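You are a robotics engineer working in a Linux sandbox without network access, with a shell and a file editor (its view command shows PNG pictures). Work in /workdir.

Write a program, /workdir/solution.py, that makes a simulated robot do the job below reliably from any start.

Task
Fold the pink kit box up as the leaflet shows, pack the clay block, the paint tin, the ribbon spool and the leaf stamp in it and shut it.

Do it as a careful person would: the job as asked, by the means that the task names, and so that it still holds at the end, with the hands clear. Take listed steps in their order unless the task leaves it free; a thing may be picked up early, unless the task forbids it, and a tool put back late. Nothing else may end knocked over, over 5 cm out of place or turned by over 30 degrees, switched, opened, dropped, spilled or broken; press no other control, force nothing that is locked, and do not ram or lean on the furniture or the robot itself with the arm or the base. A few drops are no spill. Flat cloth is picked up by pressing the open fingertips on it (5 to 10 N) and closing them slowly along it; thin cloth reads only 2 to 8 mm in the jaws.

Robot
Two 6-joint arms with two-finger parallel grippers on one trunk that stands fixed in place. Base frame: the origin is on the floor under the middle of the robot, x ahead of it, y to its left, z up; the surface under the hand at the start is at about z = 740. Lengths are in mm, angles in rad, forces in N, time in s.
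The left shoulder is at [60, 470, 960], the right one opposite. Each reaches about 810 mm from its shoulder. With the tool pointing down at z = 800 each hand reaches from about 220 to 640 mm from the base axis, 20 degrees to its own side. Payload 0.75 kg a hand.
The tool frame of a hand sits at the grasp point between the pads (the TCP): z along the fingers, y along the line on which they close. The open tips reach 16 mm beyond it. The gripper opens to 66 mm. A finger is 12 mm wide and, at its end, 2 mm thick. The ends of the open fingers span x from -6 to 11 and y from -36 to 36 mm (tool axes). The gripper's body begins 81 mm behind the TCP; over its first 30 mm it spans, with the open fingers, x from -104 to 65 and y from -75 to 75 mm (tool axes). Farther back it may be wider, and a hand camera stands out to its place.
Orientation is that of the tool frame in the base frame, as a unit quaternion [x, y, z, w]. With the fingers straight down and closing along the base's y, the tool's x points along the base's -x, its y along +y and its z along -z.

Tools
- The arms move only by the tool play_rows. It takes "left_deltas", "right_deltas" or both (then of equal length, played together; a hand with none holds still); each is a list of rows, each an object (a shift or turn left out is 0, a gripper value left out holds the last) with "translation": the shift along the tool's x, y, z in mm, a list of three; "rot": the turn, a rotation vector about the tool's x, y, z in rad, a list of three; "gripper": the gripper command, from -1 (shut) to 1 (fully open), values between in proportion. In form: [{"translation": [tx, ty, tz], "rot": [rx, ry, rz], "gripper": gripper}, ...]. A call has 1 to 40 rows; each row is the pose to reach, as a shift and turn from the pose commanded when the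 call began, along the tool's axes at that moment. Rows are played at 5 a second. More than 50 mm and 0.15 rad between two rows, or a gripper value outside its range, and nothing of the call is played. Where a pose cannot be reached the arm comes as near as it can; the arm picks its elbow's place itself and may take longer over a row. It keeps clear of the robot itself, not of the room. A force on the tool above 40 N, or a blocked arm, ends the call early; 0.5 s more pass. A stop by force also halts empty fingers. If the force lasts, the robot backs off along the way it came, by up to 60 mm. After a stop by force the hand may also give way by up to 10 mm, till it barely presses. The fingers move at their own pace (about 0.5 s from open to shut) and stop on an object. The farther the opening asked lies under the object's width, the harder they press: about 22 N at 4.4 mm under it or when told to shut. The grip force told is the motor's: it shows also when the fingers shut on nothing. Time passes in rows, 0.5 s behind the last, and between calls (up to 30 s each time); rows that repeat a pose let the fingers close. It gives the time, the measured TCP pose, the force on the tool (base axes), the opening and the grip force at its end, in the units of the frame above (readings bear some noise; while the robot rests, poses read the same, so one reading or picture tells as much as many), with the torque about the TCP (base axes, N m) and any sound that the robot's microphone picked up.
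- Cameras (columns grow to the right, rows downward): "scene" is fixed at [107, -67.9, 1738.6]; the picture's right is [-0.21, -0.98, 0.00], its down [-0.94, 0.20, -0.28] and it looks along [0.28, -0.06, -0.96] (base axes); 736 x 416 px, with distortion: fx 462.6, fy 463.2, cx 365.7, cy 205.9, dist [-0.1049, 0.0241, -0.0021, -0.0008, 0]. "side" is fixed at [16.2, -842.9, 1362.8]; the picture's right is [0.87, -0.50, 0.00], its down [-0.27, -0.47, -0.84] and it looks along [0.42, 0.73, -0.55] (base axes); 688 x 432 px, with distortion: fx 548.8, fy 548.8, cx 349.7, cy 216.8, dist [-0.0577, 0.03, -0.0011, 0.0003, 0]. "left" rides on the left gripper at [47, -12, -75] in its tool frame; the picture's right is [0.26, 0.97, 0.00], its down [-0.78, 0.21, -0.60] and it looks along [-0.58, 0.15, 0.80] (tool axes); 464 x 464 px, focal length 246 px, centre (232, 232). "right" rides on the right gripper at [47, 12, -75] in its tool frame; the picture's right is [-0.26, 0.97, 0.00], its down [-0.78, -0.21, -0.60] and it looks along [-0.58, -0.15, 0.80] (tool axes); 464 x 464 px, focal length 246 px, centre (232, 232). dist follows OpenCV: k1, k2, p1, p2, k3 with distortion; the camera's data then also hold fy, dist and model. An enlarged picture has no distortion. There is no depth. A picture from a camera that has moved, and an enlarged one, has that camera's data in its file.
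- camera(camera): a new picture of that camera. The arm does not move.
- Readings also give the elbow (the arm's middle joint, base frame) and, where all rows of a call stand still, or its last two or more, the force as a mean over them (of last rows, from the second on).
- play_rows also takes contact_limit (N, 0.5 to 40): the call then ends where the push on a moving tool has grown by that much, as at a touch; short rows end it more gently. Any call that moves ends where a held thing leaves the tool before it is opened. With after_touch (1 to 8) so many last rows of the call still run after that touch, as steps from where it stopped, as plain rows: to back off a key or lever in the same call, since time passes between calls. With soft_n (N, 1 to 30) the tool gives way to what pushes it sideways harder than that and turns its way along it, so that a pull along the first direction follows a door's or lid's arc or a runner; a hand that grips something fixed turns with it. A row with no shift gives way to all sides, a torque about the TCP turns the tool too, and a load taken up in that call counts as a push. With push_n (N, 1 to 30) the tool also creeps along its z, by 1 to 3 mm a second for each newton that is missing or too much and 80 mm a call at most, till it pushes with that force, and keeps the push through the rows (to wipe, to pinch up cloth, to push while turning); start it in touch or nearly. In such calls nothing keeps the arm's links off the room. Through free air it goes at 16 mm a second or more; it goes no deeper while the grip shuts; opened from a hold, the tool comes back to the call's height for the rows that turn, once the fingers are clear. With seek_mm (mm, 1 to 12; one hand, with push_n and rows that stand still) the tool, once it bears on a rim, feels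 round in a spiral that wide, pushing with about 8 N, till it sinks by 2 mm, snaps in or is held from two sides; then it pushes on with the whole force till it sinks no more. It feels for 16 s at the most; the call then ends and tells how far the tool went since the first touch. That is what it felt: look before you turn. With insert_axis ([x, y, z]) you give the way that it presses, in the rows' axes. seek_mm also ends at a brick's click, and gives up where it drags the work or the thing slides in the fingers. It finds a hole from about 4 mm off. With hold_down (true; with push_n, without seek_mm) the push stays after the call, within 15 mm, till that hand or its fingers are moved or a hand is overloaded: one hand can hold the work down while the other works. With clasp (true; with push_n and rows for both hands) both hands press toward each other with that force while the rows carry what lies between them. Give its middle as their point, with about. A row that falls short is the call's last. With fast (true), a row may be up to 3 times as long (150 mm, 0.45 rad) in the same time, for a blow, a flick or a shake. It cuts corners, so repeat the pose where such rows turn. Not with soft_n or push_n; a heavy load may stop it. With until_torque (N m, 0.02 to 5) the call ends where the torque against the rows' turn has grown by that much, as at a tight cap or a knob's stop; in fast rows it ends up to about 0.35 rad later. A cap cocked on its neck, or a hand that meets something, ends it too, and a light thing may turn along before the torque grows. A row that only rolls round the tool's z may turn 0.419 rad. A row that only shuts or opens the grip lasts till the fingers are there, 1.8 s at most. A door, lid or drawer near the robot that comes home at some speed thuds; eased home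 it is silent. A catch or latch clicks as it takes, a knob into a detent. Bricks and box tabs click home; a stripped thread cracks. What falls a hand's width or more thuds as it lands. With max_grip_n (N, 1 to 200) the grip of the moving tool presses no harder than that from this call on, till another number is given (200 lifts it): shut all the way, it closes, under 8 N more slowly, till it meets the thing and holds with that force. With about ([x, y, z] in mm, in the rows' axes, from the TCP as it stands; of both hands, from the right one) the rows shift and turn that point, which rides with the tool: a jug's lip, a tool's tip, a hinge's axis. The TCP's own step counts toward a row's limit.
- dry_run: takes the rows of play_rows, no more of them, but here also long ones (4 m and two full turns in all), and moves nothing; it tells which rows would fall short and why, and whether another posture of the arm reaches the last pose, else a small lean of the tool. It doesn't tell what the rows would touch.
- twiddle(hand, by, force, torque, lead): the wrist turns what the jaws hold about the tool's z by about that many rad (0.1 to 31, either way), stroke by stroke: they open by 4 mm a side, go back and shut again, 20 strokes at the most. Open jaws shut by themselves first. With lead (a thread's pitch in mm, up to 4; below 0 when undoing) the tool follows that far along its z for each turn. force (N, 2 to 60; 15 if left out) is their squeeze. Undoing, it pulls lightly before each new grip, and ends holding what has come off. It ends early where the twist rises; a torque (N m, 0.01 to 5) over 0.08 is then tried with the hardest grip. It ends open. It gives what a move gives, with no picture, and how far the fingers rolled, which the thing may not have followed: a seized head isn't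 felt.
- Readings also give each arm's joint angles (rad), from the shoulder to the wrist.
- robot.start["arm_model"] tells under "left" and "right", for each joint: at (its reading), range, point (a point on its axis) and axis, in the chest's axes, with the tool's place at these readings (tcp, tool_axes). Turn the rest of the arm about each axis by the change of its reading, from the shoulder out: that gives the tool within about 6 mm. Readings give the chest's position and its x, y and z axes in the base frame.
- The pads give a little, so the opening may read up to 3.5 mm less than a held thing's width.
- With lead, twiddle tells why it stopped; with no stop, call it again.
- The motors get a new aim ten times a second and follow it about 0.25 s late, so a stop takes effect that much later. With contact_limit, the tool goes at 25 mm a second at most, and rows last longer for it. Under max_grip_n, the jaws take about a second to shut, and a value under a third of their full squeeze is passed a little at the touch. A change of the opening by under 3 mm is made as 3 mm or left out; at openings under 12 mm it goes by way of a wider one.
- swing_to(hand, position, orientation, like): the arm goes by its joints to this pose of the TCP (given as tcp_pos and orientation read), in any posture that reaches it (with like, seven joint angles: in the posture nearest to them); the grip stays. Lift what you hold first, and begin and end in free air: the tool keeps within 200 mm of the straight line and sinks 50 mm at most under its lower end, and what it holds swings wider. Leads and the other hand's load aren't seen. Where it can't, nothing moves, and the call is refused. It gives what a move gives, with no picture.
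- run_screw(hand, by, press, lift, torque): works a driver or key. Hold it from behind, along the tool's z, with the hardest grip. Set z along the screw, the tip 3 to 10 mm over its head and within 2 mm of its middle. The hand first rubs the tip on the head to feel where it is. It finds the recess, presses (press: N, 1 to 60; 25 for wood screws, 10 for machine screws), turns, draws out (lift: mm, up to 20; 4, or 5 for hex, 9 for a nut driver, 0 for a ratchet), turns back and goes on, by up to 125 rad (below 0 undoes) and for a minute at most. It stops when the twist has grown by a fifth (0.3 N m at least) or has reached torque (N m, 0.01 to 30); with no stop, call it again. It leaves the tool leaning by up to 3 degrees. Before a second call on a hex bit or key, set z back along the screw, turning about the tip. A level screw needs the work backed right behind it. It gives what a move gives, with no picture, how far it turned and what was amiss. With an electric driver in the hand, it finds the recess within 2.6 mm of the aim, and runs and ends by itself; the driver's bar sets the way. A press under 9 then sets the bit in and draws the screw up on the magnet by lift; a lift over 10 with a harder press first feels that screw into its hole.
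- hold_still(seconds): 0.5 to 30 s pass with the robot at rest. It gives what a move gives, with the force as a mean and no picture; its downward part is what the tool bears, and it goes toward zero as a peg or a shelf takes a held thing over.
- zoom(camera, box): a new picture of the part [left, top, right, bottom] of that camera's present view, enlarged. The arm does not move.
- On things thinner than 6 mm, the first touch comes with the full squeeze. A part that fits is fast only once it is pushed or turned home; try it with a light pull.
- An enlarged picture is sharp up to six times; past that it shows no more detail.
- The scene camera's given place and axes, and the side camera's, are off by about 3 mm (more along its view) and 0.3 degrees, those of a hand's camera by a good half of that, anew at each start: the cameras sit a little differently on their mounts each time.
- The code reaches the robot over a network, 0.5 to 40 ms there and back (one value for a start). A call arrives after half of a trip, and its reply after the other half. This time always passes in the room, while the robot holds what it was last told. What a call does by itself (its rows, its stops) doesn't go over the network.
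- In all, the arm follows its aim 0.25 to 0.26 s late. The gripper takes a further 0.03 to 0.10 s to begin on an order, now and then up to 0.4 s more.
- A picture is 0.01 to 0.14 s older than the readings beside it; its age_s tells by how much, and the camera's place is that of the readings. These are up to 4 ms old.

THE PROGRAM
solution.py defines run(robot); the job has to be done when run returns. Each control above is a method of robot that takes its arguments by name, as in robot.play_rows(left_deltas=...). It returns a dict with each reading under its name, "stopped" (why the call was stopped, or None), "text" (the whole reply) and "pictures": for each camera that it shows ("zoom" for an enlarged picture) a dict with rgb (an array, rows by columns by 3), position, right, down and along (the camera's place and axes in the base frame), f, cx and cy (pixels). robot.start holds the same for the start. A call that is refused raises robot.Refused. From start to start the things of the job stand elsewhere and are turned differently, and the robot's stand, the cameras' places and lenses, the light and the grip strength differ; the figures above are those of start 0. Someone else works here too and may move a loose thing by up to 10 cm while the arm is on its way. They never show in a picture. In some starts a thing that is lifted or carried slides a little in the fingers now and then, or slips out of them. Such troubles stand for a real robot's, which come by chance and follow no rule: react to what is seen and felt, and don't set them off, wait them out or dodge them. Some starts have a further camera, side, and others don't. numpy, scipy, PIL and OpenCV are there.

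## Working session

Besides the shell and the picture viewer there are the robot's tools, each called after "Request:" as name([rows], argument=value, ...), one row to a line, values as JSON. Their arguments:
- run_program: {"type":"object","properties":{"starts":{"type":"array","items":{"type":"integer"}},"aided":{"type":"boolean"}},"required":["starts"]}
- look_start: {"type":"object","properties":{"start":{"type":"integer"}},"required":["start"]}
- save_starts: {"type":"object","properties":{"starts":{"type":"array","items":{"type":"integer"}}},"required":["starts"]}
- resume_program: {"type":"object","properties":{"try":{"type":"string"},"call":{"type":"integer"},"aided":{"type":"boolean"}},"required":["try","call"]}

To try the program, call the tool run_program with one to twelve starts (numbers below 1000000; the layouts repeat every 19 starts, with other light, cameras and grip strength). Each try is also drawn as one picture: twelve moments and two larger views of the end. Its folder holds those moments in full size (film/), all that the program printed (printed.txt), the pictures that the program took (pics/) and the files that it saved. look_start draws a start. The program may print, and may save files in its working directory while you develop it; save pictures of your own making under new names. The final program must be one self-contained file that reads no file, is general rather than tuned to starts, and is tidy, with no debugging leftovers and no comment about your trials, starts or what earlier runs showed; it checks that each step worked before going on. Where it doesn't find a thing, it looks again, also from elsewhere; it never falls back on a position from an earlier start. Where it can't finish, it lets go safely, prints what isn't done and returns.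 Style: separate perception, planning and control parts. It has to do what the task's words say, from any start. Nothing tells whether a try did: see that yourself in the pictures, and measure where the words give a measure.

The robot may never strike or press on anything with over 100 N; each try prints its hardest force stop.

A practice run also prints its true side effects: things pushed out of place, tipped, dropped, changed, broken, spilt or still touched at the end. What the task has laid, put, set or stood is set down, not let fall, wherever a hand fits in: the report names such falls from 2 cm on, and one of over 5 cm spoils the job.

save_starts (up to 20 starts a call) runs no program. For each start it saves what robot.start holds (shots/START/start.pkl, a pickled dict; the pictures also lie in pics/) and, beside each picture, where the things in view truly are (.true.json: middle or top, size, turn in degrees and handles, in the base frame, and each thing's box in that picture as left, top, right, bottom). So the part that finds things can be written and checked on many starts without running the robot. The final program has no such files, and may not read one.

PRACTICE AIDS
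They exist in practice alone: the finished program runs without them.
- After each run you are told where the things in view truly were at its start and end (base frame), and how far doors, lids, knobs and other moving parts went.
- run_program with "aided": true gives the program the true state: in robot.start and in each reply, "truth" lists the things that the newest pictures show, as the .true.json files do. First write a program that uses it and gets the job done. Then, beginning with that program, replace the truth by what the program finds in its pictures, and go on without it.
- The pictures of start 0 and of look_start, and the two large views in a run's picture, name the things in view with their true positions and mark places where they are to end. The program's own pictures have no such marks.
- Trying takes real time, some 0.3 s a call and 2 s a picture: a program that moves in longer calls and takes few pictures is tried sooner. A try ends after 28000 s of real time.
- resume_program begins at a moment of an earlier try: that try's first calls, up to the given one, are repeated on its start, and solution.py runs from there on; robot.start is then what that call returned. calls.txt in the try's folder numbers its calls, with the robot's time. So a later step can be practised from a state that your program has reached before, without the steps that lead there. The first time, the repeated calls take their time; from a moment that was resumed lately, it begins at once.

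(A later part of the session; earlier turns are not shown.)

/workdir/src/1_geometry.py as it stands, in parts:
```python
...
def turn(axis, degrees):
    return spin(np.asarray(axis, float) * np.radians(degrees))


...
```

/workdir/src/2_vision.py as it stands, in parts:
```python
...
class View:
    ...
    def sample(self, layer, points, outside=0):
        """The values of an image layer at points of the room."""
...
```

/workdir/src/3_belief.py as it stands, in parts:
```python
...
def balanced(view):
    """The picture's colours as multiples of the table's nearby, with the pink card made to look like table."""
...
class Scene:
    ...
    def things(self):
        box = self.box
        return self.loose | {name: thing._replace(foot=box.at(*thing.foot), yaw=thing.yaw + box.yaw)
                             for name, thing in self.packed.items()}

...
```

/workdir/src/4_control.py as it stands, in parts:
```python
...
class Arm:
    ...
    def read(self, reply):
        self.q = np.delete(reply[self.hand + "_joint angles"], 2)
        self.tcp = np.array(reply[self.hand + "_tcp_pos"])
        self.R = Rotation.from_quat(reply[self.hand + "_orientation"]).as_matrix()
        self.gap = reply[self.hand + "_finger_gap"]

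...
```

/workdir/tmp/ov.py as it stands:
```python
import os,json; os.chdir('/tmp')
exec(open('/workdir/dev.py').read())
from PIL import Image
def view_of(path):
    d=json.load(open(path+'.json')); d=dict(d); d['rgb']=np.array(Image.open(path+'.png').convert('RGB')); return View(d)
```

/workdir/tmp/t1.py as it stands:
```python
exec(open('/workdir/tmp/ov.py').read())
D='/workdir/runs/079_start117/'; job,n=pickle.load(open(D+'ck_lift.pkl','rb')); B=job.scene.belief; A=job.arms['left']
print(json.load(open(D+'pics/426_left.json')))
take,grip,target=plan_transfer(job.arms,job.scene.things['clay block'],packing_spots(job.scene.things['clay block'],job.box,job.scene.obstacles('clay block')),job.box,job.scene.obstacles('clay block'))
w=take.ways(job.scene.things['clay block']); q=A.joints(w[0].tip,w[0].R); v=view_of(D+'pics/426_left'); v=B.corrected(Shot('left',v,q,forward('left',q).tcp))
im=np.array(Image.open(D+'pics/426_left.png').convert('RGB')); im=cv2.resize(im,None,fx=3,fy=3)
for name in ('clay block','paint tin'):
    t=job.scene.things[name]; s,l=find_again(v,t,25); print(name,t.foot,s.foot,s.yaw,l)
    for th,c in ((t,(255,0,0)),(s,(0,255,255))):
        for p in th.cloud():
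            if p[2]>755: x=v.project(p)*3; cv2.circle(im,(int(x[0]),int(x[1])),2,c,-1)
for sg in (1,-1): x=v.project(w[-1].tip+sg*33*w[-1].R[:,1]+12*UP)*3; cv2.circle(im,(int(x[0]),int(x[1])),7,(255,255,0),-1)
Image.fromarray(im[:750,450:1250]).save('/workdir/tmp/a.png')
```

```bash
cd /workdir; cat > tmp/rol.sh <<'EOF'
#!/bin/bash
# rol.sh RUN_startN from_call to_call : left hand in the roll, box axes
python3 - $1 $2 $3 <<'PY'
import re,sys,numpy as np
t=open('/workdir/runs/%s/log.txt'%sys.argv[1]).read().split('STAGE roll')[1].split('STAGE')[0]; on=False; n=0
for l in t.split('\n'):
    m=re.match(r'#(\d+) left n=(\d+) tip \[([^\]]*)\] z([-\d.]+) miss \[([^\]]*)\] gap ([-\d.]+) F(\S+) g(\d+).*B\[([^\]]*)\](.*)',l)
    if l.startswith('#'): n=int(l.split()[0][1:])
    if not int(sys.argv[2])<=n<=int(sys.argv[3]): continue
    if m:
        B=np.array(m[9].split(),float); y=np.radians(B[2]-90-45); d=np.array(m[3].split(),float)-B[:2]; u=d[0]*np.cos(y)-d[1]*np.sin(y); v=-d[0]*np.sin(y)-d[1]*np.cos(y)
        y=np.radians(B[2]-90); ms=np.array(m[5].split(),float); a=dict(re.findall(r'(\S+)=(-?\d+)',m[10]))
        print('#%s at %.0f,%.0f,%.0f miss %.0f,%.0f,%.0f gap %.0f F%s g%s |'%(m[1],u,v,float(m[4]),ms[0]*np.cos(y)+ms[1]*np.sin(y),-ms[0]*np.sin(y)+ms[1]*np.cos(y),ms[2],float(m[6]),m[7],m[8]),*[a.get(k,0) for k in('side-','side+','front','top','inner')])
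    elif l.startswith(('T ','chose','   [','pair')): print(l[:90])
PY
EOF
chmod +x tmp/rol.sh; tmp/rol.sh 079_start113 165 205; echo; tmp/rol.sh 079_start118 160 195 | tail -22
```

```text
#165 at 57,71,44 miss 1,0,-1 gap 58 F1,3,4 g1 | 89 89 90 82 11
#166 at 58,71,35 miss 4,0,-2 gap 58 F-1,-4,7 g2 | 90 90 90 94 12
#167 at 62,74,30 miss 7,-0,0 gap 66 F-0,6,7 g0 | 90 90 90 98 18
#168 at 61,73,28 miss 8,-1,-1 gap 66 F1,7,7 g1 | 90 90 90 98 21
#169 at 67,71,27 miss 9,-1,-2 gap 66 F1,6,6 g0 | 90 90 90 98 20
#170 at 74,67,26 miss 10,1,-4 gap 66 F0,7,6 g0 | 90 90 90 98 21
#171 at 79,61,26 miss 11,2,-6 gap 66 F1,8,5 g0 | 90 90 90 98 20
#172 at 80,53,27 miss 10,3,-7 gap 66 F0,6,4 g0 | 90 90 90 97 19
#173 at 82,45,27 miss 11,3,-7 gap 66 F0,10,5 g0 | 90 90 90 97 18
T STOP a move ended early: stopped in row 2 (left hand): the held thing left the tool; the
#174 at 73,44,28 miss -1,-0,0 gap 53 F-0,-4,2 g0 | 90 90 90 96 18
T STOP a move ended early: stopped in row 3 (left hand): the held thing left the tool; the
#175 at 73,45,22 miss -0,-0,1 gap 43 F1,7,-1 g3 | 90 90 90 98 26
#176 at 73,43,25 miss 10,4,-10 gap 43 F5,8,-2 g4 | 90 90 90 96 24
T STOP a move ended early: stopped in row 1 (left hand): the held thing left the tool; the
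#177 at 76,43,24 miss -0,0,-0 gap 41 F0,3,3 g1 | 90 90 90 97 28
#178 at 74,42,22 miss 9,3,-10 gap 41 F6,14,7 g5 | 90 90 90 97 29
T STOP a move ended early: stopped in row 1 (left hand): the held thing left the tool; the
#180 at 77,42,18 miss 0,-0,1 gap 38 F-2,-5,1 g1 | 90 90 90 97 41
#181 at 76,43,16 miss 7,5,-13 gap 37 F3,-13,1 g2 | 90 90 90 97 41
#182 at 76,43,15 miss 6,6,-11 gap 37 F5,10,5 g2 | 90 90 90 98 43
#183 at 76,42,12 miss 6,6,-10 gap 37 F5,10,8 g2 | 90 90 90 98 45
#184 at 74,43,4 miss 3,8,-13 gap 42 F2,3,5 g10 | 89 89 87 86 48
#185 at 75,43,4 miss 2,9,-15 gap 40 F1,6,2 g14 | 89 89 86 79 58
#186 at 75,43,4 miss 1,10,-17 gap 40 F2,10,0 g13 | 89 89 86 78 58
#187 at 78,42,5 miss -1,10,-16 gap 36 F-1,1,-10 g19 | 89 89 85 60 82
#188 at 77,43,6 miss -3,8,-16 gap 36 F-4,-4,-9 g21 | 89 89 85 56 86
#189 at 77,43,5 miss -6,-2,-1 gap 34 F-11,-8,-10 g20 | 89 89 85 49 94
#190 at 78,43,5 miss -5,-3,-1 gap 34 F-9,-0,-9 g19 | 89 89 85 47 97
#191 at 79,43,6 miss -4,-3,-0 gap 33 F-10,-1,-10 g21 | 89 89 86 41 103
#192 at 79,42,4 miss -6,0,-2 gap 33 F-0,5,-8 g21 | 89 89 86 40 105
T STOP a move ended early: stopped in row 8 (left hand): the arm was blocked; the commande
#193 at 79,44,20 miss 0,0,-0 gap 31 F0,-3,-2 g6 | 89 89 87 47 103
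#194 at 71,41,60 miss -4,5,-14 gap 45 F-1,-4,-11 g9 | 88 88 80 49 76
chose False 4 {'side+': 69, 'side-': 88, 'front ear+': 68, 'front ear-': 68, 'front': 50, 
#199 at 222,232,172 miss -1,0,2 gap 66 F0,-7,-0 g0 | 79 79 51 47 58
chose True 5 {'side+': 76, 'side-': 80, 'front ear+': 70, 'front ear-': 71, 'front': 45, '
pair ('left', {'along': -42, 'lean': 0, 'flip': -1}) ('right', {'along': -45, 'lean': -20,
#204 at 142,87,107 miss 1,1,-1 gap 52 F0,-0,2 g0 | 79 79 51 47 58

#175 at 60,74,43 miss 4,1,-3 gap 57 F1,7,5 g2 | 89 89 90 84 10
#176 at 59,75,43 miss 6,1,-4 gap 57 F3,-4,0 g1 | 89 89 90 84 10
#177 at 59,74,35 miss 8,0,-5 gap 57 F1,-8,4 g0 | 90 90 90 95 13
#178 at 55,77,35 miss 7,3,-6 gap 57 F2,1,1 g0 | 90 90 90 96 11
#179 at 58,78,31 miss 6,0,-3 gap 66 F0,7,5 g1 | 90 90 90 97 14
#180 at 67,76,29 miss 7,2,-4 gap 66 F-0,8,7 g0 | 90 90 90 98 17
#181 at 74,72,28 miss 8,3,-5 gap 66 F-1,11,6 g0 | 90 90 90 98 18
#182 at 79,64,27 miss 9,4,-6 gap 66 F-0,11,5 g0 | 90 90 90 98 19
#183 at 81,56,27 miss 9,4,-7 gap 66 F1,12,5 g0 | 90 90 90 98 17
#184 at 83,46,28 miss 10,3,-7 gap 66 F-0,11,4 g1 | 90 90 90 97 17
#185 at 71,46,29 miss 9,2,-7 gap 44 F5,11,7 g2 | 90 90 90 97 18
T STOP a move ended early: stopped in row 1 (left hand): the held thing left the tool; the
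#186 at 74,45,24 miss 1,-1,1 gap 39 F1,4,2 g2 | 90 90 90 98 26
#187 at 74,46,24 miss 9,2,-6 gap 39 F4,3,7 g3 | 90 90 90 98 27
T STOP a move ended early: stopped in row 2 (left hand): the held thing left the tool; the
#189 at 75,46,17 miss -0,-0,1 gap 36 F-1,-0,2 g3 | 90 90 90 98 40
#190 at 74,48,14 miss 7,4,-12 gap 36 F2,-8,6 g2 | 90 90 90 98 42
#191 at 75,50,16 miss 6,7,-13 gap 37 F1,7,-3 g4 | 90 90 90 97 42
#192 at 74,49,16 miss 5,8,-11 gap 36 F3,11,6 g2 | 90 90 90 98 43
#193 at 75,46,11 miss 4,7,-11 gap 36 F3,16,6 g2 | 90 90 90 98 47
#194 at 74,45,8 miss 3,6,-10 gap 36 F2,8,7 g2 | 90 90 90 98 49
#195 at 79,45,8 miss 2,5,-9 gap 27 F-1,-11,2 g6 | 90 90 90 98 59
```

```bash
cd /workdir; for s in 079_start11{0,1,2,4,5,6,7,9} 074_start10{0,2,3,5}; do echo -n "${s: -3} "; tmp/rol.sh $s 0 999 | python3 -c "
import sys,re
o=[]
for l in sys.stdin:
    m=re.match(r'#\d+ at (\S+),(\S+),(\S+) miss \S+ gap (\d+) F\S+ g(\d+) \| \S+ \S+ (\d+) (\d+) (\d+)',l)
    if m and float(m[3])<15 and int(m[8])>30 and len(o)<7: o.append('(%.0f,%s)%s/%s'%(float(m[1])-int(m[4])/2,m[3],m[7],m[8]))
print(*o)"; done; cat > tmp/t3.py <<'EOF'
exec(open('/workdir/tmp/t1.py').read().split("im=np.array")[0])
c=balanced(v); t=job.scene.things['clay block']; R=turn(UP,76)
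for y in range(-30,45,5): print(y,v.sample(c,(t.foot+18*UP+R@[25,-y,0])[None])[0],end=' | ')
EOF
python3 tmp/t3.py | tail -1 | sed 's/np.set//'
```

```text
110 (52,13)97/43 (52,13)97/43 (52,13)97/44 (52,13)97/44 (52,12)97/46 (52,12)97/46 (54,5)97/48
111 (57,14)98/40 (57,13)98/42 (57,11)98/44 (56,9)98/45 (68,6)98/59 (70,6)94/65 (88,8)72/108
112 (52,12)98/45 (52,4)97/48 (63,4)96/63 (70,4)77/91 (76,8)70/108 (81,12)72/108 (70,10)76/103
114 (54,10)98/46 (54,11)98/46 (53,12)98/46 (54,12)98/46 (54,11)98/47 (54,8)98/49 (54,5)97/50
115 (56,12)98/46 (56,7)98/49 (65,7)95/62 (65,5)96/62 (70,4)84/81 (82,7)73/108 (74,5)79/100
116 (54,13)96/46 (54,12)96/45 (55,12)97/47 (55,10)97/48 (55,8)97/49 (64,6)97/62 (64,6)96/62
117 (56,12)98/44 (56,12)98/44 (56,12)98/45 (56,12)98/45 (56,12)98/46 (56,10)98/47 (56,8)98/49
119 (59,14)97/43 (59,10)98/46 (59,4)97/47 (68,4)97/59 (75,5)82/84 (86,6)73/107 (78,8)79/100
100 (59,14)98/44 (59,11)98/47 (59,6)98/49 (66,4)97/60 (74,5)84/82 (84,7)73/107 (77,4)80/100
102 (56,13)98/43 (57,10)98/45 (57,6)98/48 (66,6)96/60 (66,4)97/60 (71,5)86/77 (84,6)73/108
103 (60,14)98/42 (60,14)98/43 (60,12)98/45 (60,8)97/48 (70,7)97/60 (68,6)97/60 (75,7)87/77
105 (62,14)98/42 (62,12)98/44 (62,10)98/47 (72,8)98/58 (72,8)98/58 (78,8)87/77 (90,10)73/107
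-30 [1.  1.  1.1] | -25 [1.1 1.  1.1] | -20 [1.1 1.  1.1] | -15 [1.  0.9 1. ] | -10 [2.7 2.3 2.6] | -5 [2.5 2.1 2.3] | 0 [2.5 2.  2.2] | 5 [2.1 1.7 2. ] | 10 [1.8 1.5 1.8] | 15 [1.  0.8 1.2] | 20 [3.1 2.4 2.5] | 25 [2.7 2.2 2.4] | 30 [0.6 0.7 1.4] | 35 [0.8 0.8 1.2] | 40 [0.9 0.8 0.8] | 
```

```bash
cd /workdir && ls && wc -l src/*.py
```

```text
__pycache__
ctl.py
dev.py
exp.py
kin.py
lib0.py
old
pics
rl.sh
runs
sheet.py
shots
solution.py
src
start0
sum.sh
tl.sh
tmp
   323 src/1_geometry.py
   202 src/2_vision.py
   357 src/3_belief.py
   240 src/4_control.py
   801 src/5_planning.py
   433 src/6_job.py
  2356 total
```

```bash
cd /workdir && cat src/3_belief.py && cat tmp/t1.py && cat tmp/ed.py
```

```text
def table_grid(middle, reach, spacing, z):
    """A square of points at the level z; rows run along x and columns along y."""
    offsets = np.arange(-round(reach / spacing), round(reach / spacing) + 1) * spacing
    return np.stack(np.meshgrid(middle[0] + offsets, middle[1] + offsets, [z], indexing="ij"), -1)[:, :, 0]


TABLE_MIDDLE = on_table(250, 380)


def find_box(view, box, twist):
    """Search the whole table for a box that is folded like this one, and turned from it by `twist` at most."""
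    spacing, half = 4.0, 95
    grid = table_grid(TABLE_MIDDLE, 620, spacing, TABLE_Z)
    evidence = view.sample(view.pink.astype(np.float32) - view.green, grid)
    best = (-np.inf, box)
    for yaw in box.yaw + np.arange(-twist, twist, 4):
        shape = np.zeros((2 * half + 1,) * 2, np.float32)
        for outline in box.moved(box.x, box.y, yaw).outlines().values():
            shadow = view.origin + (outline - view.origin) * (TABLE_Z - view.origin[2]) / (outline - view.origin)[:, 2:]
            cv2.fillPoly(shape, [np.round((shadow - box.origin)[:, 1::-1] / spacing + half).astype(np.int32)], 1.0)
        _, score, _, (column, row) = cv2.minMaxLoc(cv2.matchTemplate(evidence, shape, cv2.TM_CCORR))
        if score > best[0]:
            best = (score, box.moved(*grid[row + half, column + half, :2], yaw))
    return best[1]


# ---- the things and the leaflet in a picture

PINK = (2.37, 1.52, 1.9)  # the card's colour as a multiple of the table's
LIKE = 0.75               # the likeness from which a thing counts as found
SHADOW_WIDTH = 18


def balanced(view):
    """The picture's colours as multiples of the table's nearby, with the pink card made to look like table."""
    if view.green.sum() + view.pink.sum() < 2000:
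        raise Trouble("a picture shows neither the table nor the box")
    colours = view.smooth / np.median(np.vstack([view.smooth[view.green], view.smooth[view.pink] / PINK]), 0)
    light, share = (cv2.GaussianBlur(np.float32(layer), (0, 0), SHADOW_WIDTH * view.focal[0] / (view.origin[2] - TABLE_Z))
                    for layer in (colours.mean(2) * view.green, view.green))
    colours *= ((share + 0.02) / (light + 0.02))[..., None]
    colours[view.pink] = 1.0
    colours[colours.max(2) < 0.8] = 0.8
    return colours.astype(np.float32)


def standing_out(colours):
    """A balanced picture with all that is brighter than the table, or of another hue, made white."""
    logs = np.log(colours)
    level = logs.mean(2, keepdims=True)
    difference = np.linalg.norm(logs - level, axis=2, keepdims=True) + np.maximum(level, 0)
    return np.float32(1 + np.interp(difference, (0.2, 0.45), (0, 1)) * (np.array(WHITE) - 1))


def tinted(colours):
    """A balanced picture on a scale that stresses the hues, so that dark stripes count too."""
    logs = np.log(np.maximum(colours, 0.3))
    return np.float32(2.5 * logs - 1.5 * logs.mean(2, keepdims=True))


def drawing(thing, spacing, slant):
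    """A thing's top, with a strip of table around it. A fallen thing's sides, seen at a slant, are drawn too."""
    grid = table_grid((0, 0), thing.radius + (14 if thing.fallen else 1 if thing.kind.round else 4), spacing, 0.0)
    picture = np.ones(grid.shape, np.float32)
    depths = np.linspace(0, thing.kind.size[2], 4) if thing.fallen else [0]
    for (shape, length, width, offset, colour), depth in itertools.product(thing.kind.patches, depths):
        local = (grid - depth * slant) @ turn(UP, thing.yaw)
        x, y = np.abs(local[..., 0]), np.abs(local[..., 1] - offset)
        outside = (np.maximum(x - length / 2, y - width / 2) if shape == "box"
                   else (np.hypot(x / length, y / width) - 0.5) * width)
        cover = np.clip(0.5 - outside / max(spacing, 2), 0, 1)[..., None]
        picture += cover * (colour - picture)
    return picture


def find_thing(view, thing, reach, vacant=None):
    """The best likeness of a thing within reach of its place, and how like it is. vacant(points) tells where it can lie."""
    colours = standing_out(balanced(view)) if thing.fallen else balanced(view)
    top, yaws = thing.foot[2] + thing.kind.size[2], np.arange(0, 180 if thing.fallen else 360, 12)
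    for spacing in (3.0, 1.0):
        grid = table_grid(thing.foot, reach + max(thing.kind.size) + 6 * bool(thing.fallen), spacing, top)
        top_view, found = view.sample(colours, grid, outside=1.0), []
        tinted_view, free = tinted(top_view), vacant(grid) if vacant else np.ones(grid.shape[:2])
        for yaw in [0] if thing.kind.round else yaws:
            pattern = drawing(thing._replace(yaw=yaw), spacing, (view.origin - thing.foot) / (view.origin[2] - top))
            middles = (slice(len(pattern) // 2, -(len(pattern) // 2)),) * 2
            scores = cv2.matchTemplate(top_view, pattern, cv2.TM_CCOEFF_NORMED)
            gain = cv2.matchTemplate(top_view, pattern, cv2.TM_CCOEFF) / (pattern.var((0, 1)).sum() * len(pattern) ** 2)
            scores *= np.clip(gain / 0.45, 0, 1) * free[middles]
            hues = cv2.matchTemplate(tinted_view, tinted(pattern), cv2.TM_CCOEFF_NORMED)
            _, merit, _, (column, row) = cv2.minMaxLoc(scores * (1 + hues))
            found.append((merit, scores[row, column], yaw, *grid[middles][row, column, :2]))
        _, score, yaw, *middle = max(found)
        thing, reach, yaws = thing._replace(foot=np.r_[middle, thing.foot[2]], yaw=yaw), 0, yaw + np.arange(-10, 11, 2)
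    return thing, score


def find_again(view, thing, reach):
    """A thing near its place: the right way up if it looks so, and else as it was last seen to lie."""
    seen, likeness = find_thing(view, thing._replace(fallen=0), reach)
    return find_thing(view, thing, reach) if thing.fallen and likeness < LIKE else (seen, likeness)


def find_edge(view):
    """How far across the table its left edge lies."""
    acrosses = np.arange(60.0, 300.0, 2.0)
    grid = np.array([[on_table(along, across) for along in np.arange(240, WALL - 20, 4.0)] for across in acrosses])
    table = view.sample(view.green | view.pink, grid).mean(1)
    return acrosses[np.argmin(np.cumsum(table - table.max() / 3))]


def brink(edge):
    """Points that stand for the drop beside the table."""
    return np.array([on_table(along, across, 2) for along in np.arange(0, WALL, 6) for across in edge + 3 - np.arange(0, 60, 8)])


def find_leaflet(view, edge):
    """Points on the leaflet, which leans back from its foot line; none where it is not seen."""
    grid = table_grid(TABLE_MIDDLE, 520, 4.0, TABLE_Z)
    colours = view.sample(balanced(view), grid)
    paper = (colours.min(2) > 1.35) & (grid @ ALONG < WALL - 40) & (grid @ ACROSS > edge + 200)
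    labels, count = ndimage.label(ndimage.binary_opening(ndimage.binary_fill_holes(paper), iterations=2))
    sizes = np.bincount(labels.ravel(), minlength=2)
    if count == 0 or sizes[1:].max() < 1000:
        return NOTHING
    shadow = grid[labels == 1 + sizes[1:].argmax()]
    backs = [turn(UP, angle) @ ACROSS for angle in np.arange(-30, 30.5, 0.5)]
    back = max(backs, key=lambda way: np.sum(shadow @ way < np.min(shadow @ way) + 16))
    foot = shadow[shadow @ back < np.min(shadow @ back) + 16]
    side = np.cross(UP, back)
    corner = TABLE_Z * UP + np.min(foot @ back) * back + np.max(foot @ side) * side
    rise = np.cos(LEAFLET_LEAN) * UP + np.sin(LEAFLET_LEAN) * back
    return np.array([corner - a * side + b * rise for a in range(-6, 430, 12) for b in range(0, 301, 12)])


# ---- what all pictures so far have shown

CLEARLY = 60  # a difference in misfit that is more than noise


def hand_error(hand, q, faults):
    """How a hand truly stands against its reading: a shift, and a turn about the TCP.

    The faults are the joints' zero offsets, the sag of shoulder and elbow, and a fixed shift and turn.
    """
    read = forward(hand, q)
    sag = -faults[6:8] * read.jacobian[2, 1:3] / 500
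    true = forward(hand, q + faults[:6] + np.r_[0, sag, 0, 0, 0])
    return np.r_[true.tcp - read.tcp, rotvec(true.R @ read.R.T)] + faults[8:]


class Belief:
    """One Gaussian over the arms' faults, the cameras' mounts, and the box's place and folds."""

    ARM = np.r_[np.radians([1.3, 0.6, 0.6, 4, 1.5, 4, 0.4, 0.4]), 3, 3, 3, np.radians([0.4] * 3)]
    HAND_MOUNT = np.r_[1.8, 1.8, 1.8, np.radians([0.2] * 3)]
    SCENE_MOUNT = np.r_[3, 3, 6, np.radians([0.3] * 3)]
    NOISE = {"scene": np.r_[0.5, 0.5, 0.5, np.radians([0.02] * 3)],
             **dict.fromkeys(HANDS, np.r_[0.8, 0.8, 0.8, np.radians([0.15] * 3)])}
    TOUCH_NOISE = 0.8

    def __init__(self):
        spreads = {"left": self.ARM, "right": self.ARM, "left camera": self.HAND_MOUNT,
                   "right camera": self.HAND_MOUNT, "scene camera": self.SCENE_MOUNT,
                   "box": np.ones(3), **{name: [0.2] for name in PANELS}}
        ends = np.cumsum([len(spread) for spread in spreads.values()])
        self.index = {key: np.arange(end - len(spread), end) for (key, spread), end in zip(spreads.items(), ends)}
        self.mean = np.zeros(ends[-1])
        self.cov = np.diag(np.concatenate(list(spreads.values())) ** 2)

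    def reset(self, key, value, spread):
        index = self.index[key]
        self.mean[index] = value
        self.cov[index], self.cov[:, index] = 0.0, 0.0
        self.cov[index, index] = np.square(spread)

    def expect(self, box, spread):
        self.reset("box", [box.x, box.y, box.yaw], [spread, spread, spread / 3])

    def know(self, folds):
        """Take these folds as given; the box's place was fitted to others, and is the less certain."""
        for name, angle in folds.items():
            self.reset(name, angle, 0.4)
            self.loosen("box", [1.5, 1.5, 0.3])

    def loosen(self, key, spread):
        self.cov[self.index[key], self.index[key]] += np.square(spread)

    def spread(self, key):
        return np.sqrt(self.cov[self.index[key], self.index[key]])

    @property
    def box(self):
        return Box(*self.mean[self.index["box"]], {name: self.mean[self.index[name][0]] for name in PANELS})

    def hand_error(self, hand, q):
        return hand_error(hand, q, self.mean[self.index[hand]])

    def camera_error(self, camera, q, state):
        mount = state[self.index[camera + " camera"]]
        if camera not in HANDS:
            return mount
        return hand_error(camera, q, state[self.index[camera]]) + (mount.reshape(2, 3) @ forward(camera, q).R.T).ravel()

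    def corrected(self, shot):
        return shot.view.shifted(shot.pivot, self.camera_error(shot.camera, shot.q, self.mean))

    def observe(self, shot):
        """Learn from the box's outline in a picture, if that fits. Gives the fit."""
        loose = [name for name in PANELS if self.spread(name)[0] > 0.5]
        index = np.concatenate([self.index[key] for key in ["box"] + loose])

        def unknowns(state):
            return np.r_[self.camera_error(shot.camera, shot.q, state), state[index]]

        expected, angles = unknowns(self.mean), self.box.angles
        H = np.column_stack([(unknowns(self.mean + step) - expected) / 1e-4 for step in np.eye(len(self.mean)) * 1e-4])
        prior = H @ self.cov @ H.T + np.diag(np.r_[self.NOISE[shot.camera], [0.01] * 3, [0.7] * len(loose)] ** 2)

        def place(values):
            values = expected + values
            return Box(*values[6:9], angles | dict(zip(loose, values[9:]))), shot.view.shifted(shot.pivot, values[:6])

        fit = fit_outline(shot.view, place, prior)
        if fit.good:
            gain = self.cov @ H.T @ np.linalg.inv(prior)
            self.mean += gain @ fit.values
            self.cov -= gain @ (prior - np.linalg.inv(np.linalg.inv(prior) + fit.information)) @ gain.T
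        return fit

    def touch(self, hand, q, height):
        """Learn from fingertips that bear on the card while they are thought to be so high above it."""
        def level(state):
            return hand_error(hand, q, state[self.index[hand]])[2]

        H = np.array([(level(self.mean + step) - level(self.mean)) / 1e-4 for step in np.eye(len(self.mean)) * 1e-4])
        gain = self.cov @ H / (H @ self.cov @ H + self.TOUCH_NOISE ** 2)
        self.mean -= gain * height
        self.cov -= np.outer(gain, H @ self.cov)

    def choose(self, shots, guesses, most_twist=0):
        """Go on with the first guess about the folds, or with one that explains the pictures clearly better.

        Given the most by which the box may have turned, it is also searched for anew unless it fits closely.
        Says whether it fitted in all the pictures.
        """
        trials = []
        for twist in sorted({0, most_twist}):
            for folds in guesses:
                trial = copy.deepcopy(self)
                for name, angle in folds.items():
                    trial.reset(name, angle, 12)
                if twist:
                    trial.expect(find_box(trial.corrected(shots[0]), trial.box, twist), 8)
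                fits = [trial.observe(shot) for shot in shots]
                cost = sum(misfit(trial.corrected(shot), trial.box) for shot in shots)
                trials.append((cost + CLEARLY * bool(trials), fits, trial))
            _, fits, chosen = min(trials, key=lambda entry: entry[0])
            if all(fit.good and fit.close for fit in fits):
                break
        self.mean, self.cov = chosen.mean, chosen.cov
        return all(fit.good for fit in fits)


Shot = namedtuple("Shot", "camera view q pivot")  # a view, with the joints and TCP as read if it is a hand's


class Scene:
    """What is known of the table: its edge, the box, the four things and the leaflet."""

    def __init__(self):
        self.belief, self.edge, self.leaflet = Belief(), None, NOTHING
        self.loose, self.packed = {}, {}  # the things outside the tray, and those in it in the box's axes
        self.most_twist = 180             # how far the box may be turned from how it was last seen

    @property
    def box(self):
        return self.belief.box

    @property
    def things(self):
        box = self.box
        return self.loose | {name: thing._replace(foot=box.at(*thing.foot), yaw=thing.yaw + box.yaw)
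                             for name, thing in self.packed.items()}

    def forget(self, name):
        self.loose.pop(name, None)
        self.packed.pop(name, None)

    def note(self, thing):
        box = self.box
        self.forget(thing.name)
        if box.angles["inner"] > 80 and box.room_left(thing) > 0:
            self.packed[thing.name] = thing._replace(foot=box.local(thing.foot), yaw=thing.yaw - box.yaw)
        else:
            self.loose[thing.name] = thing

    def fixtures(self):
        return np.vstack([self.leaflet, brink(self.edge)]) if self.edge else self.leaflet

    def obstacles(self, without=None):
        return np.vstack([self.fixtures()] + [thing.cloud() for name, thing in self.things.items() if name != without])

    def take_in(self, shot, guesses):
        """Learn from a picture of the whole table. Says whether the box was found."""
        if not self.belief.choose([shot], guesses, self.most_twist):
            return False
        view, self.most_twist = self.belief.corrected(shot), 60
        self.edge = self.edge or find_edge(view)
        if not len(self.leaflet):
            self.leaflet = find_leaflet(view, self.edge)
        self.note_things(view, TABLE_MIDDLE, 400)
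        return True

    def note_things(self, view, middle, reach):
        """Find each thing where it was, or else within reach of a point. One that is hidden keeps its place."""
        lost = [name for name in KINDS if name not in self.things]
        for name, thing in self.things.items():
            if name in self.packed and self.box.angles["back"] + self.box.angles["lid"] > 60:
                continue
            seen, likeness = find_again(view, thing, 9)
            if likeness > LIKE:
                self.note(seen)
                continue
            lost.append(name)
            if view.sample(view.pink | view.green, thing.cloud()).mean() > 0.7:
                self.forget(name)
        middle = np.r_[middle[:2], TABLE_Z]
        found = self.look_for([Thing(name, middle) for name in lost], view, reach)
        self.look_for([Thing(name, middle, fallen=fallen) for name in lost if name not in found
                       for fallen in range(1, len(ways_to_lie(KINDS[name])))], view, reach)

    def look_for(self, things, view, reach):
        """Note the best likeness of each thing within reach, if that is a good one. Gives the names of those."""
        finds, noted = [find_thing(view, thing, reach, partial(self.vacant, thing.name)) for thing in things], []
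        for seen, likeness in sorted(finds, key=lambda find: -find[1]):
            if likeness > LIKE and seen.name not in noted and self.vacant(seen.name, seen.foot):
                self.note(seen._replace(foot=np.r_[seen.foot[:2], self.box.floor(seen.foot)]))
                noted.append(seen.name)
        return noted

    def vacant(self, name, points):
        """Which of these points are on the table, and not taken by any thing but this one."""
        others = np.reshape([thing.foot for thing in self.things.values() if thing.name != name], (-1, 3))
        return (points @ ALONG > -20) & (points @ ACROSS > self.edge - 4) & (gaps_to(others, points) > 30)

    def shows(self, shot, folds):
        """Whether a picture shows these creases bent about so far, rather than lying as they did."""
        view, box = self.belief.corrected(shot), self.box

        def least(parts):
            return min(misfit(view, box.bent({name: box.angles[name] + part * (angle - box.angles[name])
                                              for name, angle in folds.items()})) for part in parts)

        return least((0.6, 0.8, 1.0, 1.2)) < least((0.0, 0.15, 0.3)) + CLEARLY
exec(open('/workdir/tmp/ov.py').read())
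D='/workdir/runs/079_start117/'; job,n=pickle.load(open(D+'ck_lift.pkl','rb')); B=job.scene.belief; A=job.arms['left']
print(json.load(open(D+'pics/426_left.json')))
take,grip,target=plan_transfer(job.arms,job.scene.things['clay block'],packing_spots(job.scene.things['clay block'],job.box,job.scene.obstacles('clay block')),job.box,job.scene.obstacles('clay block'))
w=take.ways(job.scene.things['clay block']); q=A.joints(w[0].tip,w[0].R); v=view_of(D+'pics/426_left'); v=B.corrected(Shot('left',v,q,forward('left',q).tcp))
im=np.array(Image.open(D+'pics/426_left.png').convert('RGB')); im=cv2.resize(im,None,fx=3,fy=3)
for name in ('clay block','paint tin'):
    t=job.scene.things[name]; s,l=find_again(v,t,25); print(name,t.foot,s.foot,s.yaw,l)
    for th,c in ((t,(255,0,0)),(s,(0,255,255))):
        for p in th.cloud():
            if p[2]>755: x=v.project(p)*3; cv2.circle(im,(int(x[0]),int(x[1])),2,c,-1)
for sg in (1,-1): x=v.project(w[-1].tip+sg*33*w[-1].R[:,1]+12*UP)*3; cv2.circle(im,(int(x[0]),int(x[1])),7,(255,255,0),-1)
Image.fromarray(im[:750,450:1250]).save('/workdir/tmp/a.png')
import re
def sub(path,old,new,count=1):
    s=open('/workdir/'+path).read()
    assert s.count(old)>=1,(path,old[:60])
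    assert count!=1 or s.count(old)==1,('many',path,old[:60])
    open('/workdir/'+path,'w').write(s.replace(old,new))
def redef(path,name,new,indent=''):
    """replace a def (up to the next def/blank top-level line of the same indent)"""
    s=open('/workdir/'+path).read()
    m=re.search(r'^%sdef %s\(.*?(?=^\n*(?:%s)\S|\Z)'%(indent,name,'|'.join([indent,''])),s[0:],re.S|re.M)
    i=m.start(); j=re.search(r'\n\n+(?=(?:%s)\S)|\n\Z'%('|'.join([indent,''])),s[i:]).start()+i
    open('/workdir/'+path,'w').write(s[:i]+new.strip('\n')+s[j:])
G,V,B,C,P,J='src/1_geometry.py src/2_vision.py src/3_belief.py src/4_control.py src/5_planning.py src/6_job.py'.split()
```

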